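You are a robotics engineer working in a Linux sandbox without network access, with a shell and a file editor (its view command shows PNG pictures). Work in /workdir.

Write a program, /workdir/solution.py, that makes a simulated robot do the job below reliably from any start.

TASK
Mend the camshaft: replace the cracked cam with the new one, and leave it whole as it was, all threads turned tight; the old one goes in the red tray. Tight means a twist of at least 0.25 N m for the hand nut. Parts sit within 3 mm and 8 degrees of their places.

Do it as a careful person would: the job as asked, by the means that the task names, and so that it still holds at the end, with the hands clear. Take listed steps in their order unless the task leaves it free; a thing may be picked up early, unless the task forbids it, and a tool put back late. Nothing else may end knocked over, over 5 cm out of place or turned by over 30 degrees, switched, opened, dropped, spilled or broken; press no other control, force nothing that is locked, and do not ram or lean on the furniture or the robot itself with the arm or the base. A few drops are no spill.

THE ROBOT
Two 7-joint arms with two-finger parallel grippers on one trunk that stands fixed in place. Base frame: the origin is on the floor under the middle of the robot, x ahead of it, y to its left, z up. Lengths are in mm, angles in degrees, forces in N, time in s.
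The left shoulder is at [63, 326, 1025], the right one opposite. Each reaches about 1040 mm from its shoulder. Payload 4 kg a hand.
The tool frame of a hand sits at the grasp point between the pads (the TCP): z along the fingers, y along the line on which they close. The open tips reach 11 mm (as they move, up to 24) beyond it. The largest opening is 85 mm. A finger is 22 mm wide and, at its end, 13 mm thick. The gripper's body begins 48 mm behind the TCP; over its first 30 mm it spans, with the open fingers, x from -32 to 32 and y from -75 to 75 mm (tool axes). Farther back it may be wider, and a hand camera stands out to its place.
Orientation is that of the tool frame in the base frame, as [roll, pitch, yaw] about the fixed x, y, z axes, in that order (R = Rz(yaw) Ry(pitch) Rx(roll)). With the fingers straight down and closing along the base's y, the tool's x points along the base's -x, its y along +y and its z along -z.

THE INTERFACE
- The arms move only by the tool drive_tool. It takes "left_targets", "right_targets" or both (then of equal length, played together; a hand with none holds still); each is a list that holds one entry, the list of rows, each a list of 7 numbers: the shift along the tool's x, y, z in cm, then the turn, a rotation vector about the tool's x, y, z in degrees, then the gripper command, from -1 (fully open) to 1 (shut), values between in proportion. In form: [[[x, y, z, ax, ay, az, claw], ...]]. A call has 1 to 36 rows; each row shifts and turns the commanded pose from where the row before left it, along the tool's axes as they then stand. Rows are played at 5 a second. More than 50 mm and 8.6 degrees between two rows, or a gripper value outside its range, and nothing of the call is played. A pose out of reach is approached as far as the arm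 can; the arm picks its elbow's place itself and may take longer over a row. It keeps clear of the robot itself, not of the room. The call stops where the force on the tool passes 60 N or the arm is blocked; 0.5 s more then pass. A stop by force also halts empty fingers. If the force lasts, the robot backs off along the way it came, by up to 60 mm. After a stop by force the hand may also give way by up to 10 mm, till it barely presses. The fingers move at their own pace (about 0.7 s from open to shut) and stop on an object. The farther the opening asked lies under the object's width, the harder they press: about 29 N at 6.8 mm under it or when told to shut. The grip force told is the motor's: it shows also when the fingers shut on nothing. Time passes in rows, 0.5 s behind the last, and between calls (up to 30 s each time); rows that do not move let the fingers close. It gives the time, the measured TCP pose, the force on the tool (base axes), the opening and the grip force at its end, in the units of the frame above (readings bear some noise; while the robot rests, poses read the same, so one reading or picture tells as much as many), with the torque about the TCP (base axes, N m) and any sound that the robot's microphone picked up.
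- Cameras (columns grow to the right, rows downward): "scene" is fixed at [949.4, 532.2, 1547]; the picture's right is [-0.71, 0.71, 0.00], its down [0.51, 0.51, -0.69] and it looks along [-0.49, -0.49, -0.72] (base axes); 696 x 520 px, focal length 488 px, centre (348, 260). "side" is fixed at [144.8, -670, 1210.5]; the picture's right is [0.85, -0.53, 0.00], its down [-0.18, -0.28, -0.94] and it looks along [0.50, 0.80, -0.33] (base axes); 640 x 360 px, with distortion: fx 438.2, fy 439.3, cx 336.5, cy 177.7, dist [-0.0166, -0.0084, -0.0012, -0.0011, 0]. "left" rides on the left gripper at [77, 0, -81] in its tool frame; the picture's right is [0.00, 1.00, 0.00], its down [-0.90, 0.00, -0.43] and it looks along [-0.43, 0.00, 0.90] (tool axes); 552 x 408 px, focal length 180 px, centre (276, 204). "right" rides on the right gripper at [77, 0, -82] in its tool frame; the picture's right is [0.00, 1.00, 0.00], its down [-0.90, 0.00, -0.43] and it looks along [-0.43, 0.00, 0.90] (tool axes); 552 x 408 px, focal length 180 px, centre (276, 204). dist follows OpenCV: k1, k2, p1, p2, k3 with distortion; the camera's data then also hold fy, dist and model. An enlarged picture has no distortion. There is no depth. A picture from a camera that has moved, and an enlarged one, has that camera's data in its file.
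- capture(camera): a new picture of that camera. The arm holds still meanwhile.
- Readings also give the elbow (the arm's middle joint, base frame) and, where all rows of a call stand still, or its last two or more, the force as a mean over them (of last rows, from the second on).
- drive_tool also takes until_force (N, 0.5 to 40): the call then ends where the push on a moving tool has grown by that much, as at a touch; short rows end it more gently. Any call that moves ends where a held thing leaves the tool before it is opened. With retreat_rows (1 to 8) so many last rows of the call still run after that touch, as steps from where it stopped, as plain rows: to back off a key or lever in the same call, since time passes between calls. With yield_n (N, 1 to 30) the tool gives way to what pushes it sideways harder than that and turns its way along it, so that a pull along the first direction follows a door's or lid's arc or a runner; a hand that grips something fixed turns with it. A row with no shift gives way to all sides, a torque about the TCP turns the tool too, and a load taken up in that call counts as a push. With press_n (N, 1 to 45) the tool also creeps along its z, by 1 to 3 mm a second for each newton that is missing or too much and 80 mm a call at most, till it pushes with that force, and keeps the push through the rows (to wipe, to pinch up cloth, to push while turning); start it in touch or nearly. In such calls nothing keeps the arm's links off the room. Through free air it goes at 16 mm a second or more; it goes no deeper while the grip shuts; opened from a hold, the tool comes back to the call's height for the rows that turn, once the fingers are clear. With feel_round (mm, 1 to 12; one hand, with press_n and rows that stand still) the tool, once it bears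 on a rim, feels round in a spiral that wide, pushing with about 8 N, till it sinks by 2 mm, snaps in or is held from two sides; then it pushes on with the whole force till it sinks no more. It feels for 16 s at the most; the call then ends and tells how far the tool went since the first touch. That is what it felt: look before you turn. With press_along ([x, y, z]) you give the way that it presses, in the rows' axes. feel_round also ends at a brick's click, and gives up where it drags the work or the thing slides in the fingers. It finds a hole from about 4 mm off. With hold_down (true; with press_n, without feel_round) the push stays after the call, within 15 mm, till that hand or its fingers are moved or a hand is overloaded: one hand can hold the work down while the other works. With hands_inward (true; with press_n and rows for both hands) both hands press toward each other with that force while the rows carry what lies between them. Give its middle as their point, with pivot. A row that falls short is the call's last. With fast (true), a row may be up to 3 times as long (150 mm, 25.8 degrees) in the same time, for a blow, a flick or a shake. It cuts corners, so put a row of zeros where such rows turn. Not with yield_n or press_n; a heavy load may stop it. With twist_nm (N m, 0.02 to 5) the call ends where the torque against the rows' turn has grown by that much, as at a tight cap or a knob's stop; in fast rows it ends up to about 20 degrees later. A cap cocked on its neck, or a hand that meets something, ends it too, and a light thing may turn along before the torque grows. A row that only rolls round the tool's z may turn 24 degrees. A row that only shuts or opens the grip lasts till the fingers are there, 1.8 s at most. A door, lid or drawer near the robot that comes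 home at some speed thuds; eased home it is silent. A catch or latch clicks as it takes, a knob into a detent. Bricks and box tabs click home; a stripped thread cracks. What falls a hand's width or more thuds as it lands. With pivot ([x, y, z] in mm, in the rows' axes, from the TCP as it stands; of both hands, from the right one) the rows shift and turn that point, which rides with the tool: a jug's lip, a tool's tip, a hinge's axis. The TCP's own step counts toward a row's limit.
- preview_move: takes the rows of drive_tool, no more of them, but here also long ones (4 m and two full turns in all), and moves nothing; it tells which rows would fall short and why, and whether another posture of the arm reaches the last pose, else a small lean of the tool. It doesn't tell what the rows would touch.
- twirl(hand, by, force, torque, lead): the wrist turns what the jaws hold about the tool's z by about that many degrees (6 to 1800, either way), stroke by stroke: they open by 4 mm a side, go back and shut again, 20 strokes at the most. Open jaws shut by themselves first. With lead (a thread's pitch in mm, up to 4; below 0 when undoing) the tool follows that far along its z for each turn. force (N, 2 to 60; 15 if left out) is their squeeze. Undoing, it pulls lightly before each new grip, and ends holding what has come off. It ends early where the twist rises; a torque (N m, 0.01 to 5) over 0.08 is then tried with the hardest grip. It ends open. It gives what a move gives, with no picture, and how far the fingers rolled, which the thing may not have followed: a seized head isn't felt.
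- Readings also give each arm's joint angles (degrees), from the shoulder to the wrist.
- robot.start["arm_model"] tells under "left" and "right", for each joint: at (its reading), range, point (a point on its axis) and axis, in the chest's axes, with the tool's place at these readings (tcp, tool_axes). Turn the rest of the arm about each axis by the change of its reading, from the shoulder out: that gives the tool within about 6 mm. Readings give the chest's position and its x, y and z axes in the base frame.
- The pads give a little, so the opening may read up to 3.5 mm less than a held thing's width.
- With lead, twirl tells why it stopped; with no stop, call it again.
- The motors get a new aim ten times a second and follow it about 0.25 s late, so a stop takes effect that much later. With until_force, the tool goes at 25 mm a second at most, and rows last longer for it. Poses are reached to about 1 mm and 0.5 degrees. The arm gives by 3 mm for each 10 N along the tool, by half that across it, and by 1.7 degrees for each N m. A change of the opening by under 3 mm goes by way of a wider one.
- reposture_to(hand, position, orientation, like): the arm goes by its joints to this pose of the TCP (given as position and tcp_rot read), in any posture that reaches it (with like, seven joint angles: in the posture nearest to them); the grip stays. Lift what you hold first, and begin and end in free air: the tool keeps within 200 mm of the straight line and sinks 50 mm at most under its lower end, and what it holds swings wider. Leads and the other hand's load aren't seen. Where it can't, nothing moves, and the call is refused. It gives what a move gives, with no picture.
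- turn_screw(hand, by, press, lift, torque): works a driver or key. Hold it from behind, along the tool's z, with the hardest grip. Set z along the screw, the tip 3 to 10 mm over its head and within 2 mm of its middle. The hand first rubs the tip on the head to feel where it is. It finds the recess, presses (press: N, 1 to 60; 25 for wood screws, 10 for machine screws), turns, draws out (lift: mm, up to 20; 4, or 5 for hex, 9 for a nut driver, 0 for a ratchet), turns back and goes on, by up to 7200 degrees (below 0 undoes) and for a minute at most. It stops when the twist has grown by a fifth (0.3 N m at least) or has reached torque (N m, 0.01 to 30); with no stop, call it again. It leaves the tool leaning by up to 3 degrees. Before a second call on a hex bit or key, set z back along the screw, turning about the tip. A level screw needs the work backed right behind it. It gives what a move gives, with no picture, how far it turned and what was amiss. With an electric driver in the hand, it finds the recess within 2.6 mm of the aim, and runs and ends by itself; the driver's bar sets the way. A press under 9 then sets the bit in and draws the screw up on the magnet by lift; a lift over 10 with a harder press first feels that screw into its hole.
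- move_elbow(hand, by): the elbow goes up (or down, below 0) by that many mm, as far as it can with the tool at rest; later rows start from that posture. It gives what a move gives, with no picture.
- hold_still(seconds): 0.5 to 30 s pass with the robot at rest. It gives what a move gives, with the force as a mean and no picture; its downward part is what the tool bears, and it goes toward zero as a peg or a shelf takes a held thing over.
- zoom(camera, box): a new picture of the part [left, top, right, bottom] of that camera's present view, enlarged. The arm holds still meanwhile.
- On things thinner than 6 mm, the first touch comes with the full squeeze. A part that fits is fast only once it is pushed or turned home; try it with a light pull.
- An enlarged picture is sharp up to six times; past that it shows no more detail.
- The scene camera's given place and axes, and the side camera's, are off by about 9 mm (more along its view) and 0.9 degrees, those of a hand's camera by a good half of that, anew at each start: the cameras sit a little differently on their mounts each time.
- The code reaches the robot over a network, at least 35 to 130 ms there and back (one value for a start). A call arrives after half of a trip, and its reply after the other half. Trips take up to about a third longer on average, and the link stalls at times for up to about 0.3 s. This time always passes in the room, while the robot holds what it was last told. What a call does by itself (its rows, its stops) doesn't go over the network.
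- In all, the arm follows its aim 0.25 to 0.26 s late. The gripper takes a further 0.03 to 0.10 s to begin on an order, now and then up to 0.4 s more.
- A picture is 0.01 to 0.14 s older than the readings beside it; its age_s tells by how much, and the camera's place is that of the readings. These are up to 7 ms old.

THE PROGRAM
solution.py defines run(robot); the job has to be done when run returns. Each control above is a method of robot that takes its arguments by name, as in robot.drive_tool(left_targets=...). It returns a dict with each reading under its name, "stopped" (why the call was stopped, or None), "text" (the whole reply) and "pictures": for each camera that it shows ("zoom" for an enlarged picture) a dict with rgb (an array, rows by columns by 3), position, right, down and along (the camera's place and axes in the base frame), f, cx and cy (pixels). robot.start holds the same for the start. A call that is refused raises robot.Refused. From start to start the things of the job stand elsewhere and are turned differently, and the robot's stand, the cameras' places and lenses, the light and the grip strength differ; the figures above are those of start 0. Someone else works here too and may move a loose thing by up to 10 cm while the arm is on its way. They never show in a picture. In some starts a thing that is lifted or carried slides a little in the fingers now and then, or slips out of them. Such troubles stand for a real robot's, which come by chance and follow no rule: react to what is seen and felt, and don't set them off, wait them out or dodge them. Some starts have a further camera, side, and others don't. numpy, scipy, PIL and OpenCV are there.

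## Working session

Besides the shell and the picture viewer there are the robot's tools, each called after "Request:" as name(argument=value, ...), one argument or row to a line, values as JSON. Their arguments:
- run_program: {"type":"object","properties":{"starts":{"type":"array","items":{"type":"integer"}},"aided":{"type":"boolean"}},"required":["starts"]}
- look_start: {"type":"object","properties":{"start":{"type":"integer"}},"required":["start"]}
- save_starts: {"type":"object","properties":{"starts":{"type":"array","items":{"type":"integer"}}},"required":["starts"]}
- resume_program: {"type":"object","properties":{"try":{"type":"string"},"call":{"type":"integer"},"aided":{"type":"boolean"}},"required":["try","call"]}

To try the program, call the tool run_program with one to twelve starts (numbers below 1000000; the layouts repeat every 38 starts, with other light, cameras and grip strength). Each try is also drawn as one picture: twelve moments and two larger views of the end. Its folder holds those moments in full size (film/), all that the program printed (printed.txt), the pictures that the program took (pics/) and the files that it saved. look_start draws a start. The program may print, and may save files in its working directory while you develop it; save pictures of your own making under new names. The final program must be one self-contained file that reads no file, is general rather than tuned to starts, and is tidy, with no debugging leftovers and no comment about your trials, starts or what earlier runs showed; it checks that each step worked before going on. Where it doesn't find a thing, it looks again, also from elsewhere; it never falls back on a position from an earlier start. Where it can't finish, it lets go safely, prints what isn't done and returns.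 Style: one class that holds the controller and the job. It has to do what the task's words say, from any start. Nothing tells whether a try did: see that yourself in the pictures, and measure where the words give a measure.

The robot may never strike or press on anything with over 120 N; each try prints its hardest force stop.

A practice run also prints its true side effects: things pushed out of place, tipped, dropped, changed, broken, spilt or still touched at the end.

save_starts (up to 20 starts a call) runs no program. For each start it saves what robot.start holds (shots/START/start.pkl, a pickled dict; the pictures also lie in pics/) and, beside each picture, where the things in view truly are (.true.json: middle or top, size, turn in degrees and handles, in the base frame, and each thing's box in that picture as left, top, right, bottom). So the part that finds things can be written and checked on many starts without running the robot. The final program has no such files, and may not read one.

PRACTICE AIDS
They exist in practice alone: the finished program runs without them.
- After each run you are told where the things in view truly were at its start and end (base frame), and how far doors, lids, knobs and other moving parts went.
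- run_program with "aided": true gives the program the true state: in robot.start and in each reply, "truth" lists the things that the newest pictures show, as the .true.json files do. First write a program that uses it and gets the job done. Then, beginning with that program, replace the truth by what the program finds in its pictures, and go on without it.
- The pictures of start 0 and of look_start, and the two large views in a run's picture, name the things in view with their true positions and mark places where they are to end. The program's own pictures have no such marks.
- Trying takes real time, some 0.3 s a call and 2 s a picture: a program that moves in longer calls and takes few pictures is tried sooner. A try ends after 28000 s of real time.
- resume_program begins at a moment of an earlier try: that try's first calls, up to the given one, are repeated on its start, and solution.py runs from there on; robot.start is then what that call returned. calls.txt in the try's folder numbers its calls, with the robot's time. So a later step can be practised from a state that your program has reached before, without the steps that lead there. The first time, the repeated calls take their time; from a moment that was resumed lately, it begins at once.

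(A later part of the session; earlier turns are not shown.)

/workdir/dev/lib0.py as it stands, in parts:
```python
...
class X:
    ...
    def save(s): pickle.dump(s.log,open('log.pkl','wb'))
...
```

Request:
run_program(
  starts=[142,143,145,146,147,148,149,150,151,152,153,154],
)

```text
start 142: the program ran to its end; ended at 1043 s after 297 calls; force stops 0; side effects: none; picture: runs/034_start142/film.png
truly, at the start (base frame, mm): cam middle [461.0, 161.0, 748.0], turned 45.0 degrees; spacer tube middle [485.0, 0.0, 816.0], turned -90.0 degrees; cam middle [473.0, 0.0, 854.0], turned -90.0 degrees; bearing bush middle [485.0, 0.0, 870.0], turned -90.0 degrees; hand nut middle [485.0, 0.0, 890.0], turned -90.0 degrees; cracked cam middle [473.0, 0.0, 778.0], turned -90.0 degrees; worn tray top [505.0, -256.0, 744.0], turned -79.0 degrees
truly, at the end (base frame, mm): cam middle [473.0, 0.0, 778.0], turned -90.0 degrees; spacer tube middle [485.0, -1.0, 816.0], turned -89.0 degrees; cam middle [473.0, 0.0, 854.0], turned -90.0 degrees; bearing bush middle [485.0, -1.0, 870.0], turned 112.0 degrees; hand nut middle [485.0, 0.0, 890.0], turned 65.0 degrees; cracked cam middle [496.0, -263.0, 752.0], turned -60.0 degrees; worn tray top [505.0, -256.0, 744.0], turned -79.0 degrees; red tray middle [505.0, -256.0, 757.0], turned -79.0 degrees
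Setback: the bearing bush slipped out of the fingers
Done: the new cam is in, the hand nut is tight and the cracked cam lies in the tray.

start 143: the program ran to its end; ended at 1278 s after 372 calls; force stops 0; side effects: none; picture: runs/034_start143/film.png
truly, at the start (base frame, mm): cam middle [483.0, 258.0, 748.0], turned 131.0 degrees; spacer tube middle [535.0, 100.0, 816.0], turned -90.0 degrees; cam middle [523.0, 100.0, 854.0], turned -90.0 degrees; bearing bush middle [535.0, 100.0, 870.0], turned -90.0 degrees; hand nut middle [535.0, 100.0, 890.0], turned -90.0 degrees; cracked cam middle [523.0, 100.0, 778.0], turned -90.0 degrees; worn tray top [552.0, -227.0, 744.0], turned -110.0 degrees
truly, at the end (base frame, mm): cam middle [523.0, 100.0, 778.0], turned -90.0 degrees; spacer tube middle [534.0, 100.0, 816.0], turned -88.0 degrees; cam middle [523.0, 101.0, 854.0], turned -90.0 degrees; bearing bush middle [535.0, 100.0, 870.0], turned -87.0 degrees; hand nut middle [535.0, 100.0, 890.0], turned 42.0 degrees; cracked cam middle [539.0, -239.0, 752.0], turned -140.0 degrees; worn tray top [547.0, -249.0, 744.0], turned -102.0 degrees; red tray middle [547.0, -249.0, 757.0], turned -102.0 degrees
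Setback: the hand nut slipped out of the fingers
Setback: the tray is no longer where it was
Done: the new cam is in, the hand nut is tight and the cracked cam lies in the tray.

start 145: the program ran to its end; ended at 1016 s after 284 calls; force stops 0; side effects: none; picture: runs/034_start145/film.png
truly, at the start (base frame, mm): cam middle [599.0, 202.0, 748.0], turned -177.0 degrees; spacer tube middle [585.0, 50.0, 816.0], turned -90.0 degrees; cam middle [573.0, 50.0, 854.0], turned -90.0 degrees; bearing bush middle [585.0, 50.0, 870.0], turned -90.0 degrees; hand nut middle [585.0, 50.0, 890.0], turned -90.0 degrees; cracked cam middle [573.0, 50.0, 778.0], turned -90.0 degrees; worn tray top [607.0, -202.0, 744.0], turned -129.0 degrees; red tray middle [607.0, -202.0, 757.0], turned -129.0 degrees
truly, at the end (base frame, mm): cam middle [572.0, 50.0, 778.0], turned -90.0 degrees; spacer tube middle [585.0, 51.0, 816.0], turned -92.0 degrees; cam middle [573.0, 50.0, 854.0], turned -90.0 degrees; bearing bush middle [586.0, 50.0, 870.0], turned -89.0 degrees; hand nut middle [585.0, 50.0, 890.0], turned 73.0 degrees; cracked cam middle [596.0, -193.0, 752.0], turned -130.0 degrees; worn tray top [607.0, -202.0, 744.0], turned -129.0 degrees
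Done: the new cam is in, the hand nut is tight and the cracked cam lies in the tray.

start 146: the program ran to its end; ended at 1056 s after 299 calls; force stops 0; side effects: none; picture: runs/034_start146/film.png
truly, at the start (base frame, mm): cam middle [478.0, 149.0, 748.0], turned -177.0 degrees; spacer tube middle [535.0, -50.0, 816.0], turned -90.0 degrees; cam middle [523.0, -50.0, 854.0], turned -90.0 degrees; bearing bush middle [535.0, -50.0, 870.0], turned -90.0 degrees; hand nut middle [535.0, -50.0, 890.0], turned -90.0 degrees; cracked cam middle [523.0, -50.0, 778.0], turned -90.0 degrees; worn tray top [508.0, -224.0, 744.0], turned -94.0 degrees
truly, at the end (base frame, mm): cam middle [523.0, -50.0, 778.0], turned -90.0 degrees; spacer tube middle [535.0, -50.0, 816.0], turned -91.0 degrees; cam middle [522.0, -50.0, 854.0], turned -90.0 degrees; bearing bush middle [536.0, -50.0, 870.0], turned -91.0 degrees; hand nut middle [535.0, -50.0, 890.0], turned 78.0 degrees; cracked cam middle [496.0, -232.0, 752.0], turned -60.0 degrees; worn tray top [508.0, -224.0, 744.0], turned -94.0 degrees; red tray middle [508.0, -224.0, 757.0], turned -94.0 degrees
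Done: the new cam is in, the hand nut is tight and the cracked cam lies in the tray.

start 147: the program ran to its end; ended at 963 s after 254 calls; force stops 0; side effects: none; picture: runs/034_start147/film.png
truly, at the start (base frame, mm): cam middle [512.0, 135.0, 748.0], turned -104.0 degrees; spacer tube middle [535.0, 0.0, 816.0], turned -90.0 degrees; cam middle [523.0, 0.0, 854.0], turned -90.0 degrees; bearing bush middle [535.0, 0.0, 870.0], turned -90.0 degrees; hand nut middle [535.0, 0.0, 890.0], turned -90.0 degrees; cracked cam middle [523.0, 0.0, 778.0], turned -90.0 degrees; worn tray top [607.0, -332.0, 744.0], turned -125.0 degrees
truly, at the end (base frame, mm): cam middle [523.0, 0.0, 778.0], turned -90.0 degrees; spacer tube middle [535.0, -1.0, 816.0], turned -89.0 degrees; cam middle [523.0, 1.0, 854.0], turned -90.0 degrees; bearing bush middle [535.0, 0.0, 870.0], turned -94.0 degrees; hand nut middle [535.0, 0.0, 890.0], turned 63.0 degrees; cracked cam middle [590.0, -332.0, 752.0], turned -90.0 degrees; worn tray top [607.0, -332.0, 744.0], turned -125.0 degrees; red tray middle [607.0, -332.0, 757.0], turned -125.0 degrees
Done: the new cam is in, the hand nut is tight and the cracked cam lies in the tray.

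start 148: the program ran to its end; ended at 1001 s after 273 calls; force stops 0; side effects: none; picture: runs/034_start148/film.png
truly, at the start (base frame, mm): cam middle [678.0, 113.0, 748.0], turned 109.0 degrees; spacer tube middle [635.0, -100.0, 816.0], turned -90.0 degrees; cam middle [623.0, -100.0, 854.0], turned -90.0 degrees; bearing bush middle [635.0, -100.0, 870.0], turned -90.0 degrees; hand nut middle [635.0, -100.0, 890.0], turned -90.0 degrees; cracked cam middle [623.0, -100.0, 778.0], turned -90.0 degrees; worn tray top [672.0, -362.0, 744.0], turned -73.0 degrees
truly, at the end (base frame, mm): cam middle [623.0, -100.0, 778.0], turned -90.0 degrees; spacer tube middle [635.0, -99.0, 816.0], turned -89.0 degrees; cam middle [622.0, -99.0, 854.0], turned -90.0 degrees; bearing bush middle [636.0, -100.0, 870.0], turned -88.0 degrees; hand nut middle [635.0, -100.0, 890.0], turned 71.0 degrees; cracked cam middle [659.0, -364.0, 752.0], turned -90.0 degrees; worn tray top [672.0, -362.0, 744.0], turned -73.0 degrees
Done: the new cam is in, the hand nut is tight and the cracked cam lies in the tray.

start 149: the program ran to its end; ended at 991 s after 274 calls; force stops 0; side effects: none; picture: runs/034_start149/film.png
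truly, at the start (base frame, mm): cam middle [442.0, 120.0, 748.0], turned -44.0 degrees; spacer tube middle [485.0, 0.0, 816.0], turned -90.0 degrees; cam middle [473.0, 0.0, 854.0], turned -90.0 degrees; bearing bush middle [485.0, 0.0, 870.0], turned -90.0 degrees; hand nut middle [485.0, 0.0, 890.0], turned -90.0 degrees; cracked cam middle [473.0, 0.0, 778.0], turned -90.0 degrees; worn tray top [465.0, -202.0, 744.0], turned -122.0 degrees; camshaft leaflet middle [734.0, 178.0, 873.0], turned -88.0 degrees; red tray middle [465.0, -202.0, 757.0], turned -122.0 degrees
truly, at the end (base frame, mm): cam middle [473.0, 0.0, 778.0], turned -90.0 degrees; spacer tube middle [484.0, 0.0, 816.0], turned -90.0 degrees; cam middle [473.0, 0.0, 854.0], turned -90.0 degrees; bearing bush middle [485.0, 1.0, 870.0], turned -88.0 degrees; hand nut middle [485.0, 0.0, 890.0], turned 86.0 degrees; cracked cam middle [454.0, -202.0, 752.0], turned -100.0 degrees; worn tray top [465.0, -202.0, 744.0], turned -122.0 degrees; red tray middle [465.0, -202.0, 757.0], turned -122.0 degrees
Done: the new cam is in, the hand nut is tight and the cracked cam lies in the tray.

start 150: the program ran to its end; ended at 1015 s after 265 calls; force stops 0; side effects: none; picture: runs/034_start150/film.png
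truly, at the start (base frame, mm): cam middle [621.0, 174.0, 748.0], turned -75.0 degrees; spacer tube middle [635.0, 0.0, 816.0], turned -90.0 degrees; cam middle [623.0, 0.0, 854.0], turned -90.0 degrees; bearing bush middle [635.0, 0.0, 870.0], turned -90.0 degrees; hand nut middle [635.0, 0.0, 890.0], turned -90.0 degrees; cracked cam middle [623.0, 0.0, 778.0], turned -90.0 degrees; worn tray top [741.0, -329.0, 744.0], turned -123.0 degrees
truly, at the end (base frame, mm): cam middle [623.0, 0.0, 778.0], turned -90.0 degrees; spacer tube middle [635.0, -1.0, 816.0], turned -91.0 degrees; cam middle [622.0, 0.0, 854.0], turned -90.0 degrees; bearing bush middle [635.0, -1.0, 870.0], turned -92.0 degrees; hand nut middle [635.0, 0.0, 890.0], turned 39.0 degrees; cracked cam middle [722.0, -333.0, 752.0], turned -90.0 degrees; worn tray top [741.0, -329.0, 744.0], turned -123.0 degrees
Done: the new cam is in, the hand nut is tight and the cracked cam lies in the tray.

start 151: the program ran to its end; ended at 1298 s after 348 calls; force stops 0; side effects: none; picture: runs/034_start151/film.png
truly, at the start (base frame, mm): cam middle [622.0, 119.0, 748.0], turned -18.0 degrees; spacer tube middle [585.0, 0.0, 816.0], turned -90.0 degrees; cam middle [573.0, 0.0, 854.0], turned -90.0 degrees; bearing bush middle [585.0, 0.0, 870.0], turned -90.0 degrees; hand nut middle [585.0, 0.0, 890.0], turned -90.0 degrees; cracked cam middle [573.0, 0.0, 778.0], turned -90.0 degrees; worn tray top [570.0, -258.0, 744.0], turned -86.0 degrees; red tray middle [570.0, -258.0, 757.0], turned -86.0 degrees
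truly, at the end (base frame, mm): cam middle [573.0, 0.0, 778.0], turned -90.0 degrees; spacer tube middle [585.0, 0.0, 816.0], turned -90.0 degrees; cam middle [573.0, 0.0, 854.0], turned -90.0 degrees; bearing bush middle [585.0, -1.0, 870.0], turned -90.0 degrees; hand nut middle [585.0, 0.0, 890.0], turned -49.0 degrees; cracked cam middle [567.0, -271.0, 752.0], turned -29.0 degrees; worn tray top [570.0, -258.0, 744.0], turned -86.0 degrees; red tray middle [570.0, -258.0, 757.0], turned -86.0 degrees
Setback: the hand nut slipped out of the fingers
Setback: the cracked cam slipped out of the fingers
Done: the new cam is in, the hand nut is tight and the cracked cam lies in the tray.

start 152: the program ran to its end; ended at 1039 s after 290 calls; force stops 0; side effects: none; picture: runs/034_start152/film.png
truly, at the start (base frame, mm): cam middle [663.0, 342.0, 748.0], turned -168.0 degrees; spacer tube middle [585.0, 50.0, 816.0], turned -90.0 degrees; cam middle [573.0, 50.0, 854.0], turned -90.0 degrees; bearing bush middle [585.0, 50.0, 870.0], turned -90.0 degrees; hand nut middle [585.0, 50.0, 890.0], turned -90.0 degrees; cracked cam middle [573.0, 50.0, 778.0], turned -90.0 degrees; worn tray top [600.0, -203.0, 744.0], turned -96.0 degrees
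truly, at the end (base frame, mm): cam middle [573.0, 51.0, 778.0], turned -90.0 degrees; spacer tube middle [584.0, 50.0, 816.0], turned -90.0 degrees; cam middle [573.0, 50.0, 854.0], turned -90.0 degrees; bearing bush middle [585.0, 49.0, 870.0], turned -89.0 degrees; hand nut middle [585.0, 50.0, 890.0], turned 70.0 degrees; cracked cam middle [592.0, -193.0, 752.0], turned -130.0 degrees; worn tray top [600.0, -203.0, 744.0], turned -96.0 degrees
Done: the new cam is in, the hand nut is tight and the cracked cam lies in the tray.

start 153: the program ran to its end; ended at 1220 s after 288 calls; force stops 0; side effects: none; picture: runs/034_start153/film.png
truly, at the start (base frame, mm): cam middle [594.0, 260.0, 748.0], turned -109.0 degrees; spacer tube middle [635.0, 50.0, 816.0], turned -90.0 degrees; cam middle [623.0, 50.0, 854.0], turned -90.0 degrees; bearing bush middle [635.0, 50.0, 870.0], turned -90.0 degrees; hand nut middle [635.0, 50.0, 890.0], turned -90.0 degrees; cracked cam middle [623.0, 50.0, 778.0], turned -90.0 degrees; worn tray top [692.0, -198.0, 744.0], turned -97.0 degrees
truly, at the end (base frame, mm): cam middle [622.0, 50.0, 778.0], turned 90.0 degrees; spacer tube middle [635.0, 51.0, 816.0], turned -89.0 degrees; cam middle [623.0, 51.0, 854.0], turned -90.0 degrees; bearing bush middle [635.0, 51.0, 870.0], turned -97.0 degrees; hand nut middle [635.0, 50.0, 890.0], turned 72.0 degrees; cracked cam middle [683.0, -199.0, 752.0], turned -80.0 degrees; worn tray top [692.0, -198.0, 744.0], turned -97.0 degrees
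Setback: the hand nut slipped out of the fingers
Setback: the new cam slipped out of the fingers
Done: the new cam is in, the hand nut is tight and the cracked cam lies in the tray.

start 154: the program ran to its end; ended at 983 s after 255 calls; force stops 0; side effects: none; picture: runs/034_start154/film.png
truly, at the start (base frame, mm): cam middle [587.0, 224.0, 748.0], turned -31.0 degrees; spacer tube middle [535.0, -100.0, 816.0], turned -90.0 degrees; cam middle [523.0, -100.0, 854.0], turned -90.0 degrees; bearing bush middle [535.0, -100.0, 870.0], turned -90.0 degrees; hand nut middle [535.0, -100.0, 890.0], turned -90.0 degrees; cracked cam middle [523.0, -100.0, 778.0], turned -90.0 degrees; worn tray top [485.0, -307.0, 744.0], turned -103.0 degrees; red tray middle [485.0, -307.0, 757.0], turned -103.0 degrees
truly, at the end (base frame, mm): cam middle [522.0, -100.0, 778.0], turned -90.0 degrees; spacer tube middle [535.0, -101.0, 816.0], turned -91.0 degrees; cam middle [523.0, -100.0, 854.0], turned -90.0 degrees; bearing bush middle [535.0, -101.0, 870.0], turned -93.0 degrees; hand nut middle [535.0, -100.0, 890.0], turned -140.0 degrees; cracked cam middle [477.0, -317.0, 752.0], turned -60.0 degrees; worn tray top [485.0, -307.0, 744.0], turned -103.0 degrees; red tray middle [485.0, -307.0, 757.0], turned -103.0 degrees
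Setback: the hand nut slipped out of the fingers
Done: the new cam is in, the hand nut is tight and the cracked cam lies in the tray.
```

```bash
cd /workdir && cmp solution.py dev/final_034.py && echo same; for r in 143 153; do echo "== $r"; ls runs/034_start$r/film | tr '\n' ' '; echo; for f in runs/034_start$r/pics/*_zoom.json; do python3 -c "
import json,sys;d=json.load(open('$f'));print('$(basename $f _zoom.json)',[round(v) for v in d['position']],end='; ')"; done | fold -w 230; echo; done
```

```text
same
== 143
00_0s.png 01_32s.png 02_58s.png 03_113s.png 04_330s.png 05_396s.png 06_503s.png 07_595s.png 08_736s.png 09_912s.png 10_1067s.png 11_1278s.png 
009 [516, 88, 1080]; 012 [467, 80, 1071]; 018 [503, 42, 1072]; 021 [555, 26, 1068]; 028 [517, 112, 1087]; 032 [491, 152, 1079]; 037 [468, 106, 1079]; 040 [470, 54, 1075]; 045 [428, 103, 1164]; 046 [428, 103, 1164]; 047 [428, 103, 
1164]; 082 [426, 46, 1166]; 083 [426, 46, 1166]; 084 [426, 46, 1166]; 086 [426, 46, 1166]; 087 [426, 46, 1166]; 088 [426, 46, 1166]; 089 [426, 46, 1166]; 091 [426, 46, 1166]; 092 [426, 46, 1166]; 093 [426, 46, 1166]; 094 [426, 46,
 1166]; 102 [578, -12, 847]; 107 [577, -16, 837]; 111 [651, -13, 893]; 116 [649, -14, 918]; 125 [727, 148, 866]; 130 [729, 150, 839]; 135 [675, 42, 898]; 140 [672, 41, 903]; 155 [556, -51, 901]; 160 [557, -51, 909]; 170 [619, 261,
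 899]; 175 [619, 260, 909]; 190 [636, -77, 943]; 196 [636, -80, 953]; 213 [662, 117, 904]; 218 [662, 119, 905]; 228 [740, 86, 902]; 234 [585, -264, 919]; 235 [585, -264, 919]; 238 [740, 81, 891]; 244 [739, 83, 901]; 248 [742, 86, 
902]; 254 [583, -287, 918]; 255 [583, -287, 918]; 260 [586, -293, 905]; 265 [438, 218, 901]; 271 [742, 86, 894]; 276 [738, 82, 901]; 286 [665, 120, 904]; 292 [502, 110, 1045]; 315 [636, -80, 957]; 321 [555, 86, 1085]; 331 [621, 26
2, 910]; 337 [556, 103, 1045]; 346 [556, -48, 911]; 352 [551, 86, 1047]; 362 [724, -16, 919]; 368 [548, -64, 907]; 373 [546, -61, 919]; 377 [602, -80, 893]; 383 [604, 63, 1024]; 
== 153
00_0s.png 01_24s.png 02_50s.png 03_99s.png 04_174s.png 05_361s.png 06_497s.png 07_582s.png 08_687s.png 09_813s.png 10_1029s.png 11_1220s.png 
009 [617, 37, 1070]; 012 [568, 32, 1061]; 018 [598, -9, 1061]; 021 [645, -32, 1057]; 029 [617, 61, 1087]; 032 [589, 102, 1078]; 038 [566, 55, 1078]; 041 [569, 2, 1074]; 046 [526, 48, 1164]; 047 [526, 48, 1164]; 048 [526, 48, 1164]
; 092 [525, 134, 1164]; 093 [525, 134, 1164]; 094 [525, 134, 1164]; 104 [701, 294, 901]; 110 [707, 293, 908]; 119 [562, -115, 898]; 125 [563, -116, 908]; 135 [630, 358, 942]; 140 [632, 358, 952]; 157 [597, -357, 896]; 163 [597, -3
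58, 903]; 172 [684, -357, 900]; 178 [745, -188, 915]; 179 [745, -188, 915]; 185 [744, -188, 902]; 193 [571, 259, 904]; 209 [526, 102, 1164]; 210 [526, 102, 1164]; 211 [526, 102, 1164]; 219 [596, 216, 902]; 225 [604, 37, 1043]; 241
 [631, 356, 955]; 247 [652, 38, 1086]; 257 [561, -113, 907]; 263 [654, 48, 1043]; 273 [703, 293, 910]; 279 [655, 39, 1045]; 288 [752, 231, 891]; 296 [562, 22, 1018]; 
```

View /workdir/runs/034_start143/film.png

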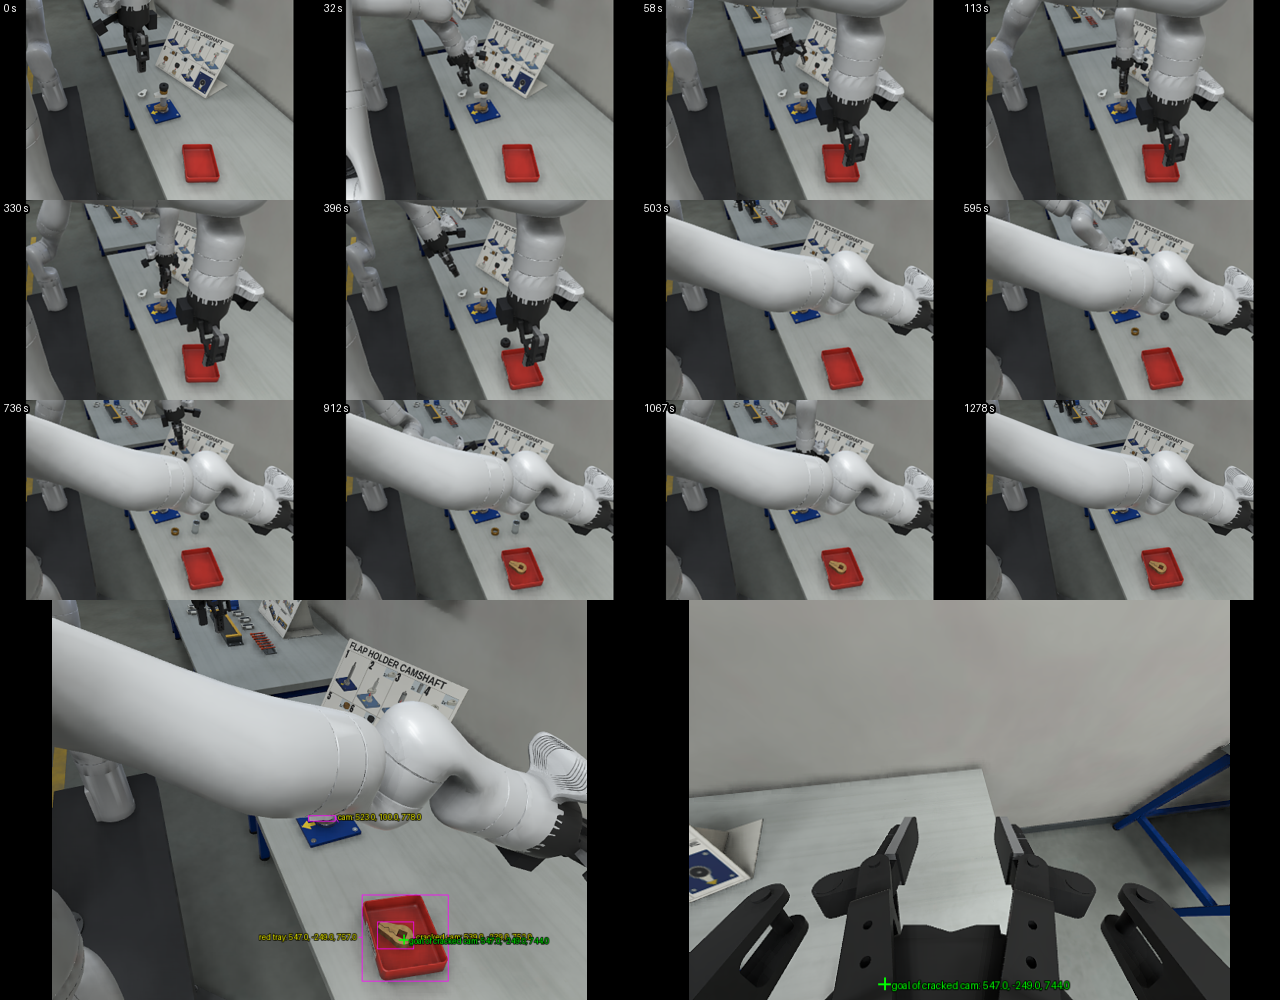

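View /workdir/runs/034_start153/film.png

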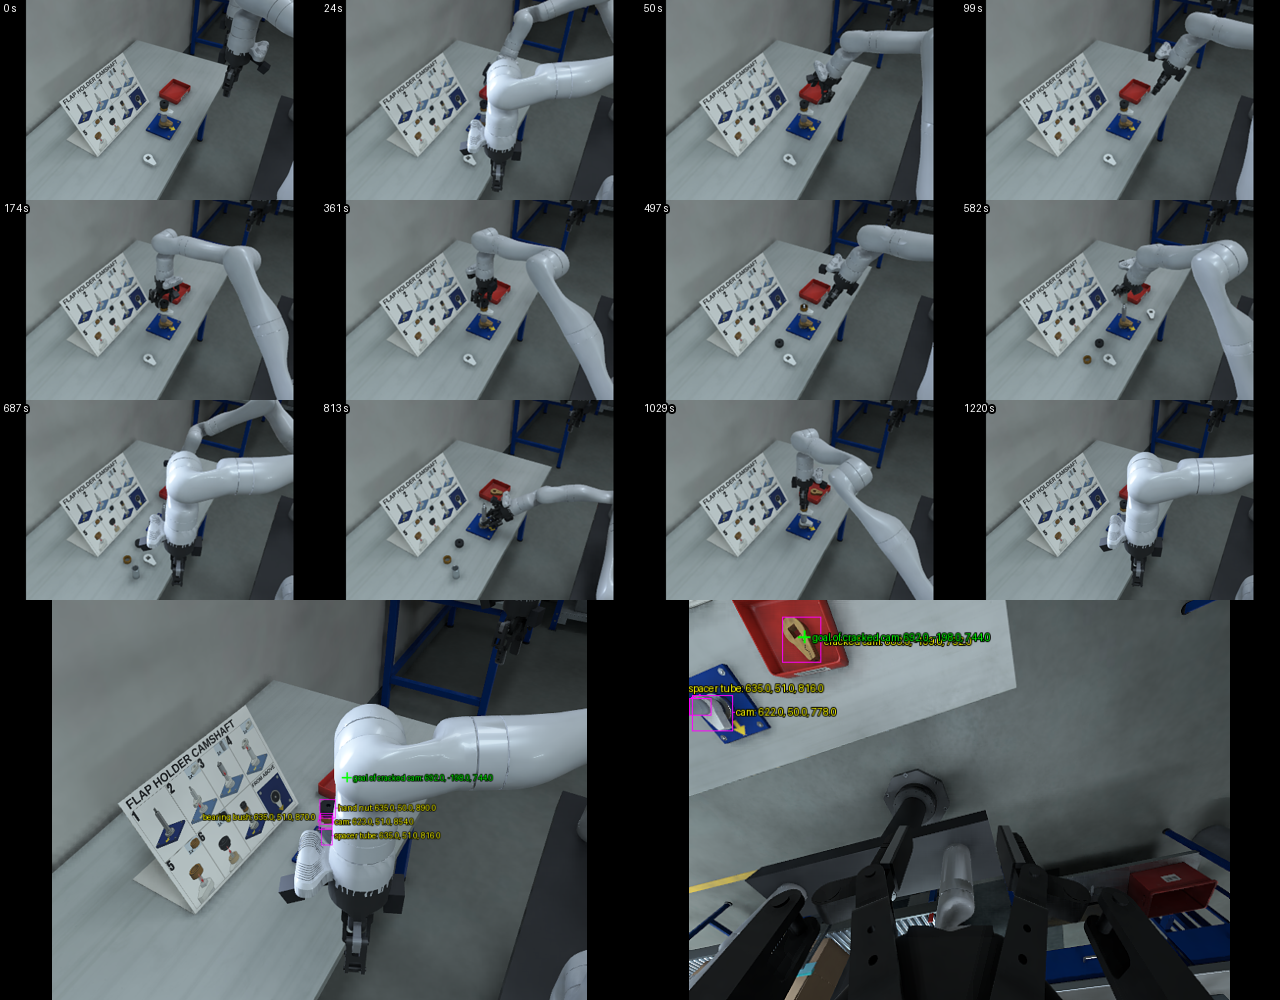

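```bash
cd /workdir && python3 - <<'E'
from PIL import Image
R='/workdir/runs/'
ims=[Image.open(R+f'034_start153/pics/{n:03d}_zoom.png').resize((440,325)) for n in (193,219,225)]
for n in ('04_330s','05_396s','06_503s'):
    i=Image.open(R+f'034_start143/film/{n}.png'); w,h=i.size
    ims.append(i.crop((int(.40*w),int(.55*h),int(.85*w),h)).resize((440,325)))
m=Image.new('RGB',(1320,650)); [m.paste(i,(440*(k%3),325*(k//3))) for k,i in enumerate(ims)]; m.save('/workdir/dev/m.png')
E
```

```text
(no output)
```

View /workdir/dev/m.png

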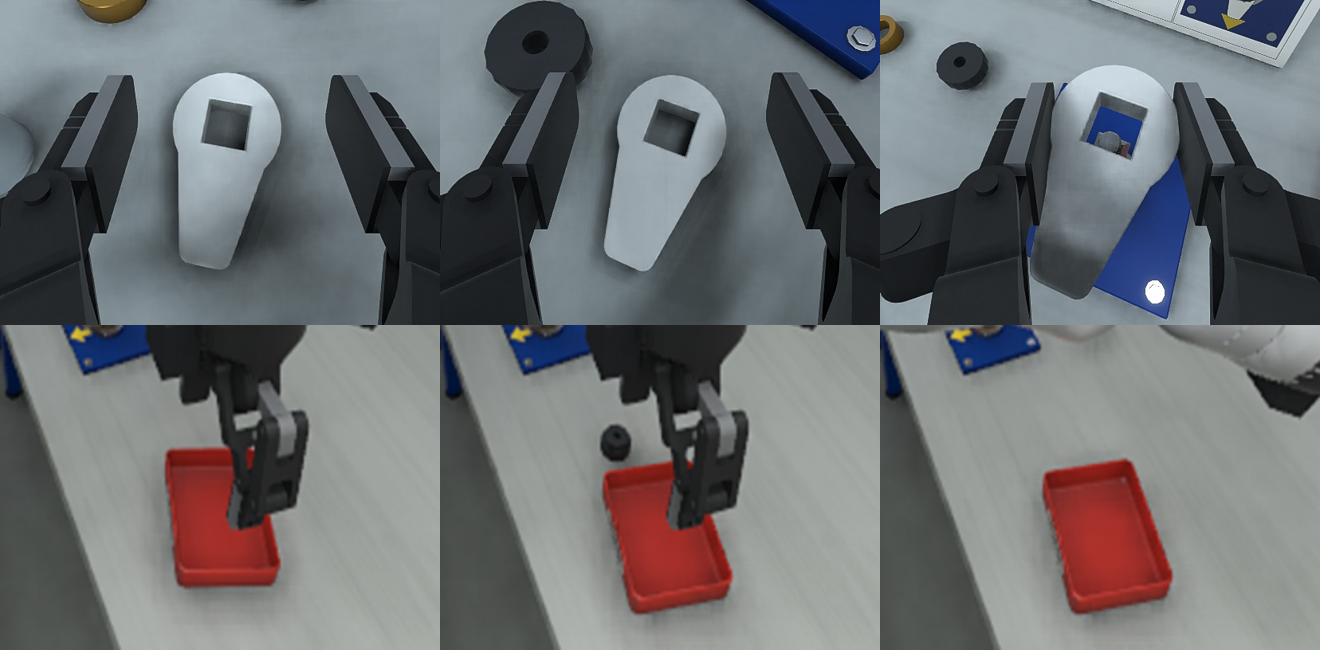

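Request:
run_program(
  starts=[155,156,157,158,159,160,161,162,163,164,165,167],
)

```text
start 155: the program ran to its end; ended at 1009 s after 273 calls; force stops 0; side effects: none; picture: runs/035_start155/film.png
truly, at the start (base frame, mm): cam middle [730.0, 59.0, 748.0], turned 79.0 degrees; spacer tube middle [635.0, -100.0, 816.0], turned -90.0 degrees; cam middle [623.0, -100.0, 854.0], turned -90.0 degrees; bearing bush middle [635.0, -100.0, 870.0], turned -90.0 degrees; hand nut middle [635.0, -100.0, 890.0], turned -90.0 degrees; cracked cam middle [623.0, -100.0, 778.0], turned -90.0 degrees; worn tray top [712.0, -363.0, 744.0], turned -84.0 degrees
truly, at the end (base frame, mm): cam middle [623.0, -99.0, 778.0], turned -90.0 degrees; spacer tube middle [634.0, -100.0, 816.0], turned -89.0 degrees; cam middle [623.0, -100.0, 854.0], turned -90.0 degrees; bearing bush middle [636.0, -100.0, 870.0], turned -89.0 degrees; hand nut middle [635.0, -100.0, 890.0], turned 71.0 degrees; cracked cam middle [699.0, -363.0, 752.0], turned -90.0 degrees; worn tray top [712.0, -363.0, 744.0], turned -84.0 degrees
Done: the new cam is in, the hand nut is tight and the cracked cam lies in the tray.

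start 156: the program ran to its end; ended at 1053 s after 306 calls; force stops 0; side effects: none; picture: runs/035_start156/film.png
truly, at the start (base frame, mm): cam middle [441.0, 341.0, 748.0], turned -10.0 degrees; spacer tube middle [485.0, 50.0, 816.0], turned -90.0 degrees; cam middle [473.0, 50.0, 854.0], turned -90.0 degrees; bearing bush middle [485.0, 50.0, 870.0], turned -90.0 degrees; hand nut middle [485.0, 50.0, 890.0], turned -90.0 degrees; cracked cam middle [473.0, 50.0, 778.0], turned -90.0 degrees; worn tray top [492.0, -234.0, 744.0], turned -74.0 degrees
truly, at the end (base frame, mm): cam middle [473.0, 50.0, 778.0], turned -90.0 degrees; spacer tube middle [486.0, 50.0, 816.0], turned -94.0 degrees; cam middle [473.0, 50.0, 854.0], turned -90.0 degrees; bearing bush middle [486.0, 50.0, 870.0], turned -81.0 degrees; hand nut middle [485.0, 50.0, 890.0], turned 78.0 degrees; cracked cam middle [479.0, -227.0, 752.0], turned -120.0 degrees; worn tray top [492.0, -234.0, 744.0], turned -74.0 degrees; red tray middle [492.0, -234.0, 757.0], turned -74.0 degrees
Done: the new cam is in, the hand nut is tight and the cracked cam lies in the tray.

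start 157: the program ran to its end; ended at 1120 s after 284 calls; force stops 0; side effects: none; picture: runs/035_start157/film.png
truly, at the start (base frame, mm): cam middle [661.0, 339.0, 748.0], turned -10.0 degrees; spacer tube middle [685.0, 50.0, 816.0], turned -90.0 degrees; cam middle [673.0, 50.0, 854.0], turned -90.0 degrees; bearing bush middle [685.0, 50.0, 870.0], turned -90.0 degrees; hand nut middle [685.0, 50.0, 890.0], turned -90.0 degrees; cracked cam middle [673.0, 50.0, 778.0], turned -90.0 degrees; worn tray top [692.0, -277.0, 744.0], turned -84.0 degrees
truly, at the end (base frame, mm): cam middle [673.0, 50.0, 778.0], turned -89.0 degrees; spacer tube middle [685.0, 49.0, 816.0], turned -90.0 degrees; cam middle [672.0, 50.0, 854.0], turned -89.0 degrees; bearing bush middle [686.0, 50.0, 870.0], turned -88.0 degrees; hand nut middle [685.0, 50.0, 890.0], turned 155.0 degrees; cracked cam middle [681.0, -279.0, 752.0], turned -89.0 degrees; worn tray top [692.0, -277.0, 744.0], turned -84.0 degrees
Setback: the hand nut slipped out of the fingers
Done: the new cam is in, the hand nut is tight and the cracked cam lies in the tray.

start 158: the program ran to its end; ended at 1185 s after 309 calls; force stops 0; side effects: none; picture: runs/035_start158/film.png
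truly, at the start (base frame, mm): cam middle [789.0, 253.0, 748.0], turned 113.0 degrees; spacer tube middle [685.0, -100.0, 816.0], turned -90.0 degrees; cam middle [673.0, -100.0, 854.0], turned -90.0 degrees; bearing bush middle [685.0, -100.0, 870.0], turned -90.0 degrees; hand nut middle [685.0, -100.0, 890.0], turned -90.0 degrees; cracked cam middle [673.0, -100.0, 778.0], turned -90.0 degrees; worn tray top [747.0, -357.0, 744.0], turned -121.0 degrees
truly, at the end (base frame, mm): cam middle [673.0, -100.0, 778.0], turned -90.0 degrees; spacer tube middle [685.0, -101.0, 816.0], turned -89.0 degrees; cam middle [673.0, -100.0, 854.0], turned -90.0 degrees; bearing bush middle [685.0, -101.0, 870.0], turned -88.0 degrees; hand nut middle [685.0, -100.0, 890.0], turned 69.0 degrees; cracked cam middle [734.0, -354.0, 752.0], turned -120.0 degrees; worn tray top [747.0, -357.0, 744.0], turned -121.0 degrees
Setback: the hand nut slipped out of the fingers
Setback: the cracked cam slipped out of the fingers
Done: the new cam is in, the hand nut is tight and the cracked cam lies in the tray.

start 159: the program ran to its end; ended at 1079 s after 285 calls; force stops 0; side effects: none; picture: runs/035_start159/film.png
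truly, at the start (base frame, mm): cam middle [645.0, 257.0, 748.0], turned 129.0 degrees; spacer tube middle [685.0, -50.0, 816.0], turned -90.0 degrees; cam middle [673.0, -50.0, 854.0], turned -90.0 degrees; bearing bush middle [685.0, -50.0, 870.0], turned -90.0 degrees; hand nut middle [685.0, -50.0, 890.0], turned -90.0 degrees; cracked cam middle [673.0, -50.0, 778.0], turned -90.0 degrees; worn tray top [687.0, -223.0, 744.0], turned -76.0 degrees
truly, at the end (base frame, mm): cam middle [673.0, -50.0, 778.0], turned -90.0 degrees; spacer tube middle [684.0, -50.0, 816.0], turned -88.0 degrees; cam middle [673.0, -50.0, 854.0], turned -90.0 degrees; bearing bush middle [686.0, -50.0, 870.0], turned -86.0 degrees; hand nut middle [685.0, -50.0, 890.0], turned 60.0 degrees; cracked cam middle [677.0, -224.0, 752.0], turned -80.0 degrees; worn tray top [687.0, -223.0, 744.0], turned -76.0 degrees
Done: the new cam is in, the hand nut is tight and the cracked cam lies in the tray.

start 160: the program ran to its end; ended at 2383 s after 529 calls; force stops 0; side effects: none; picture: runs/035_start160/film.png
truly, at the start (base frame, mm): cam middle [623.0, 145.0, 748.0], turned 49.0 degrees; spacer tube middle [585.0, 0.0, 816.0], turned -90.0 degrees; cam middle [573.0, 0.0, 854.0], turned -90.0 degrees; bearing bush middle [585.0, 0.0, 870.0], turned -90.0 degrees; hand nut middle [585.0, 0.0, 890.0], turned -90.0 degrees; cracked cam middle [573.0, 0.0, 778.0], turned -90.0 degrees; worn tray top [536.0, -185.0, 744.0], turned -94.0 degrees; red tray middle [536.0, -185.0, 757.0], turned -94.0 degrees
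truly, at the end (base frame, mm): cam middle [623.0, 145.0, 748.0], turned 49.0 degrees; spacer tube middle [717.0, 85.0, 770.0], turned -77.0 degrees; cam middle [550.0, 246.0, 748.0], turned -120.0 degrees; bearing bush middle [682.0, -132.0, 748.0], turned -94.0 degrees; hand nut middle [524.0, 146.0, 752.0], turned 90.0 degrees; cracked cam middle [579.0, 43.0, 783.0], turned -92.0 degrees; worn tray top [536.0, -185.0, 744.0], turned -94.0 degrees
Setback: the cracked cam slipped out of the fingers
Setback: neither hand can get at the cracked cam
Setback: the cracked cam is nowhere to be seen
Setback: the cracked cam is nowhere to be seen
Setback: the cracked cam is nowhere to be seen
Setback: the cracked cam is nowhere to be seen
Not done: the cracked cam is not in the tray.
Not done: the new cam is not on the shaft.
Not done: the spacer tube is not on the shaft.
Not done: the upper cam is not on the shaft.
Not done: the bearing bush is not on the shaft.
Not done: the hand nut is not on the shaft.
Not done: the hand nut is not tight.

start 161: the program ran to its end; ended at 1129 s after 305 calls; force stops 0; side effects: none; picture: runs/035_start161/film.png
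truly, at the start (base frame, mm): cam middle [658.0, 177.0, 748.0], turned -115.0 degrees; spacer tube middle [635.0, -50.0, 816.0], turned -90.0 degrees; cam middle [623.0, -50.0, 854.0], turned -90.0 degrees; bearing bush middle [635.0, -50.0, 870.0], turned -90.0 degrees; hand nut middle [635.0, -50.0, 890.0], turned -90.0 degrees; cracked cam middle [623.0, -50.0, 778.0], turned -90.0 degrees; worn tray top [753.0, -299.0, 744.0], turned -98.0 degrees
truly, at the end (base frame, mm): cam middle [623.0, -50.0, 778.0], turned -90.0 degrees; spacer tube middle [636.0, -50.0, 816.0], turned -96.0 degrees; cam middle [623.0, -50.0, 854.0], turned 90.0 degrees; bearing bush middle [636.0, -50.0, 870.0], turned -90.0 degrees; hand nut middle [635.0, -50.0, 890.0], turned 47.0 degrees; cracked cam middle [747.0, -298.0, 752.0], turned -90.0 degrees; worn tray top [753.0, -299.0, 744.0], turned -98.0 degrees
Setback: the new cam slipped out of the fingers
Setback: the upper cam slipped out of the fingers
Done: the new cam is in, the hand nut is tight and the cracked cam lies in the tray.

start 162: the program ran to its end; ended at 996 s after 275 calls; force stops 0; side effects: none; picture: runs/035_start162/film.png
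truly, at the start (base frame, mm): cam middle [390.0, -90.0, 748.0], turned -20.0 degrees; spacer tube middle [485.0, -100.0, 816.0], turned -90.0 degrees; cam middle [473.0, -100.0, 854.0], turned -90.0 degrees; bearing bush middle [485.0, -100.0, 870.0], turned -90.0 degrees; hand nut middle [485.0, -100.0, 890.0], turned -90.0 degrees; cracked cam middle [473.0, -100.0, 778.0], turned -90.0 degrees; worn tray top [449.0, -271.0, 744.0], turned -95.0 degrees; camshaft leaflet middle [838.0, 50.0, 873.0], turned -72.0 degrees; red tray middle [449.0, -271.0, 757.0], turned -95.0 degrees
truly, at the end (base frame, mm): cam middle [473.0, -100.0, 778.0], turned -89.0 degrees; spacer tube middle [485.0, -100.0, 816.0], turned -91.0 degrees; cam middle [472.0, -100.0, 854.0], turned -90.0 degrees; bearing bush middle [485.0, -99.0, 870.0], turned -93.0 degrees; hand nut middle [485.0, -100.0, 890.0], turned 78.0 degrees; cracked cam middle [444.0, -279.0, 752.0], turned -50.0 degrees; worn tray top [449.0, -271.0, 744.0], turned -95.0 degrees; red tray middle [449.0, -271.0, 757.0], turned -95.0 degrees
Done: the new cam is in, the hand nut is tight and the cracked cam lies in the tray.

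start 163: the program ran to its end; ended at 999 s after 285 calls; force stops 0; side effects: none; picture: runs/035_start163/film.png
truly, at the start (base frame, mm): cam middle [540.0, 177.0, 748.0], turned 39.0 degrees; spacer tube middle [535.0, 50.0, 816.0], turned -90.0 degrees; cam middle [523.0, 50.0, 854.0], turned -90.0 degrees; bearing bush middle [535.0, 50.0, 870.0], turned -90.0 degrees; hand nut middle [535.0, 50.0, 890.0], turned -90.0 degrees; cracked cam middle [523.0, 50.0, 778.0], turned -90.0 degrees; worn tray top [560.0, -182.0, 744.0], turned -67.0 degrees; red tray middle [560.0, -182.0, 757.0], turned -67.0 degrees
truly, at the end (base frame, mm): cam middle [523.0, 50.0, 778.0], turned -90.0 degrees; spacer tube middle [535.0, 50.0, 816.0], turned -94.0 degrees; cam middle [523.0, 50.0, 854.0], turned -90.0 degrees; bearing bush middle [535.0, 50.0, 870.0], turned -89.0 degrees; hand nut middle [535.0, 50.0, 890.0], turned 73.0 degrees; cracked cam middle [552.0, -176.0, 752.0], turned -120.0 degrees; worn tray top [560.0, -182.0, 744.0], turned -67.0 degrees
Done: the new cam is in, the hand nut is tight and the cracked cam lies in the tray.

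start 164: the program ran to its end; ended at 960 s after 258 calls; force stops 0; side effects: none; picture: runs/035_start164/film.png
truly, at the start (base frame, mm): cam middle [505.0, 85.0, 748.0], turned -35.0 degrees; spacer tube middle [535.0, -50.0, 816.0], turned -90.0 degrees; cam middle [523.0, -50.0, 854.0], turned -90.0 degrees; bearing bush middle [535.0, -50.0, 870.0], turned -90.0 degrees; hand nut middle [535.0, -50.0, 890.0], turned -90.0 degrees; cracked cam middle [523.0, -50.0, 778.0], turned -90.0 degrees; worn tray top [550.0, -284.0, 744.0], turned -62.0 degrees; red tray middle [550.0, -284.0, 757.0], turned -62.0 degrees; camshaft leaflet middle [762.0, 188.0, 873.0], turned -90.0 degrees
truly, at the end (base frame, mm): cam middle [522.0, -50.0, 778.0], turned -90.0 degrees; spacer tube middle [535.0, -50.0, 816.0], turned -85.0 degrees; cam middle [523.0, -50.0, 854.0], turned -90.0 degrees; bearing bush middle [536.0, -50.0, 870.0], turned -94.0 degrees; hand nut middle [535.0, -50.0, 890.0], turned 78.0 degrees; cracked cam middle [540.0, -288.0, 752.0], turned -80.0 degrees; worn tray top [550.0, -284.0, 744.0], turned -62.0 degrees; red tray middle [550.0, -284.0, 757.0], turned -62.0 degrees
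Done: the new cam is in, the hand nut is tight and the cracked cam lies in the tray.

start 165: the program ran to its end; ended at 989 s after 281 calls; force stops 0; side effects: none; picture: runs/035_start165/film.png
truly, at the start (base frame, mm): cam middle [642.0, -59.0, 748.0], turned 64.0 degrees; spacer tube middle [535.0, -100.0, 816.0], turned -90.0 degrees; cam middle [523.0, -100.0, 854.0], turned -90.0 degrees; bearing bush middle [535.0, -100.0, 870.0], turned -90.0 degrees; hand nut middle [535.0, -100.0, 890.0], turned -90.0 degrees; cracked cam middle [523.0, -100.0, 778.0], turned -90.0 degrees; worn tray top [618.0, -334.0, 744.0], turned -111.0 degrees; red tray middle [618.0, -334.0, 757.0], turned -111.0 degrees
truly, at the end (base frame, mm): cam middle [523.0, -100.0, 778.0], turned -90.0 degrees; spacer tube middle [535.0, -101.0, 816.0], turned -94.0 degrees; cam middle [523.0, -100.0, 854.0], turned -90.0 degrees; bearing bush middle [536.0, -100.0, 870.0], turned -94.0 degrees; hand nut middle [535.0, -100.0, 890.0], turned 78.0 degrees; cracked cam middle [604.0, -336.0, 752.0], turned -90.0 degrees; worn tray top [618.0, -334.0, 744.0], turned -111.0 degrees
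Done: the new cam is in, the hand nut is tight and the cracked cam lies in the tray.

start 167: the program ran to its end; ended at 1001 s after 283 calls; force stops 0; side effects: none; picture: runs/035_start167/film.png
truly, at the start (base frame, mm): cam middle [473.0, 131.0, 748.0], turned -28.0 degrees; spacer tube middle [535.0, 0.0, 816.0], turned -90.0 degrees; cam middle [523.0, 0.0, 854.0], turned -90.0 degrees; bearing bush middle [535.0, 0.0, 870.0], turned -90.0 degrees; hand nut middle [535.0, 0.0, 890.0], turned -90.0 degrees; cracked cam middle [523.0, 0.0, 778.0], turned -90.0 degrees; worn tray top [561.0, -163.0, 744.0], turned -92.0 degrees
truly, at the end (base frame, mm): cam middle [523.0, 0.0, 778.0], turned -90.0 degrees; spacer tube middle [535.0, -1.0, 816.0], turned -87.0 degrees; cam middle [522.0, 0.0, 854.0], turned -90.0 degrees; bearing bush middle [535.0, 1.0, 870.0], turned -89.0 degrees; hand nut middle [535.0, 0.0, 890.0], turned 72.0 degrees; cracked cam middle [553.0, -155.0, 752.0], turned -131.0 degrees; worn tray top [561.0, -163.0, 744.0], turned -92.0 degrees
Done: the new cam is in, the hand nut is tight and the cracked cam lies in the tray.
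```

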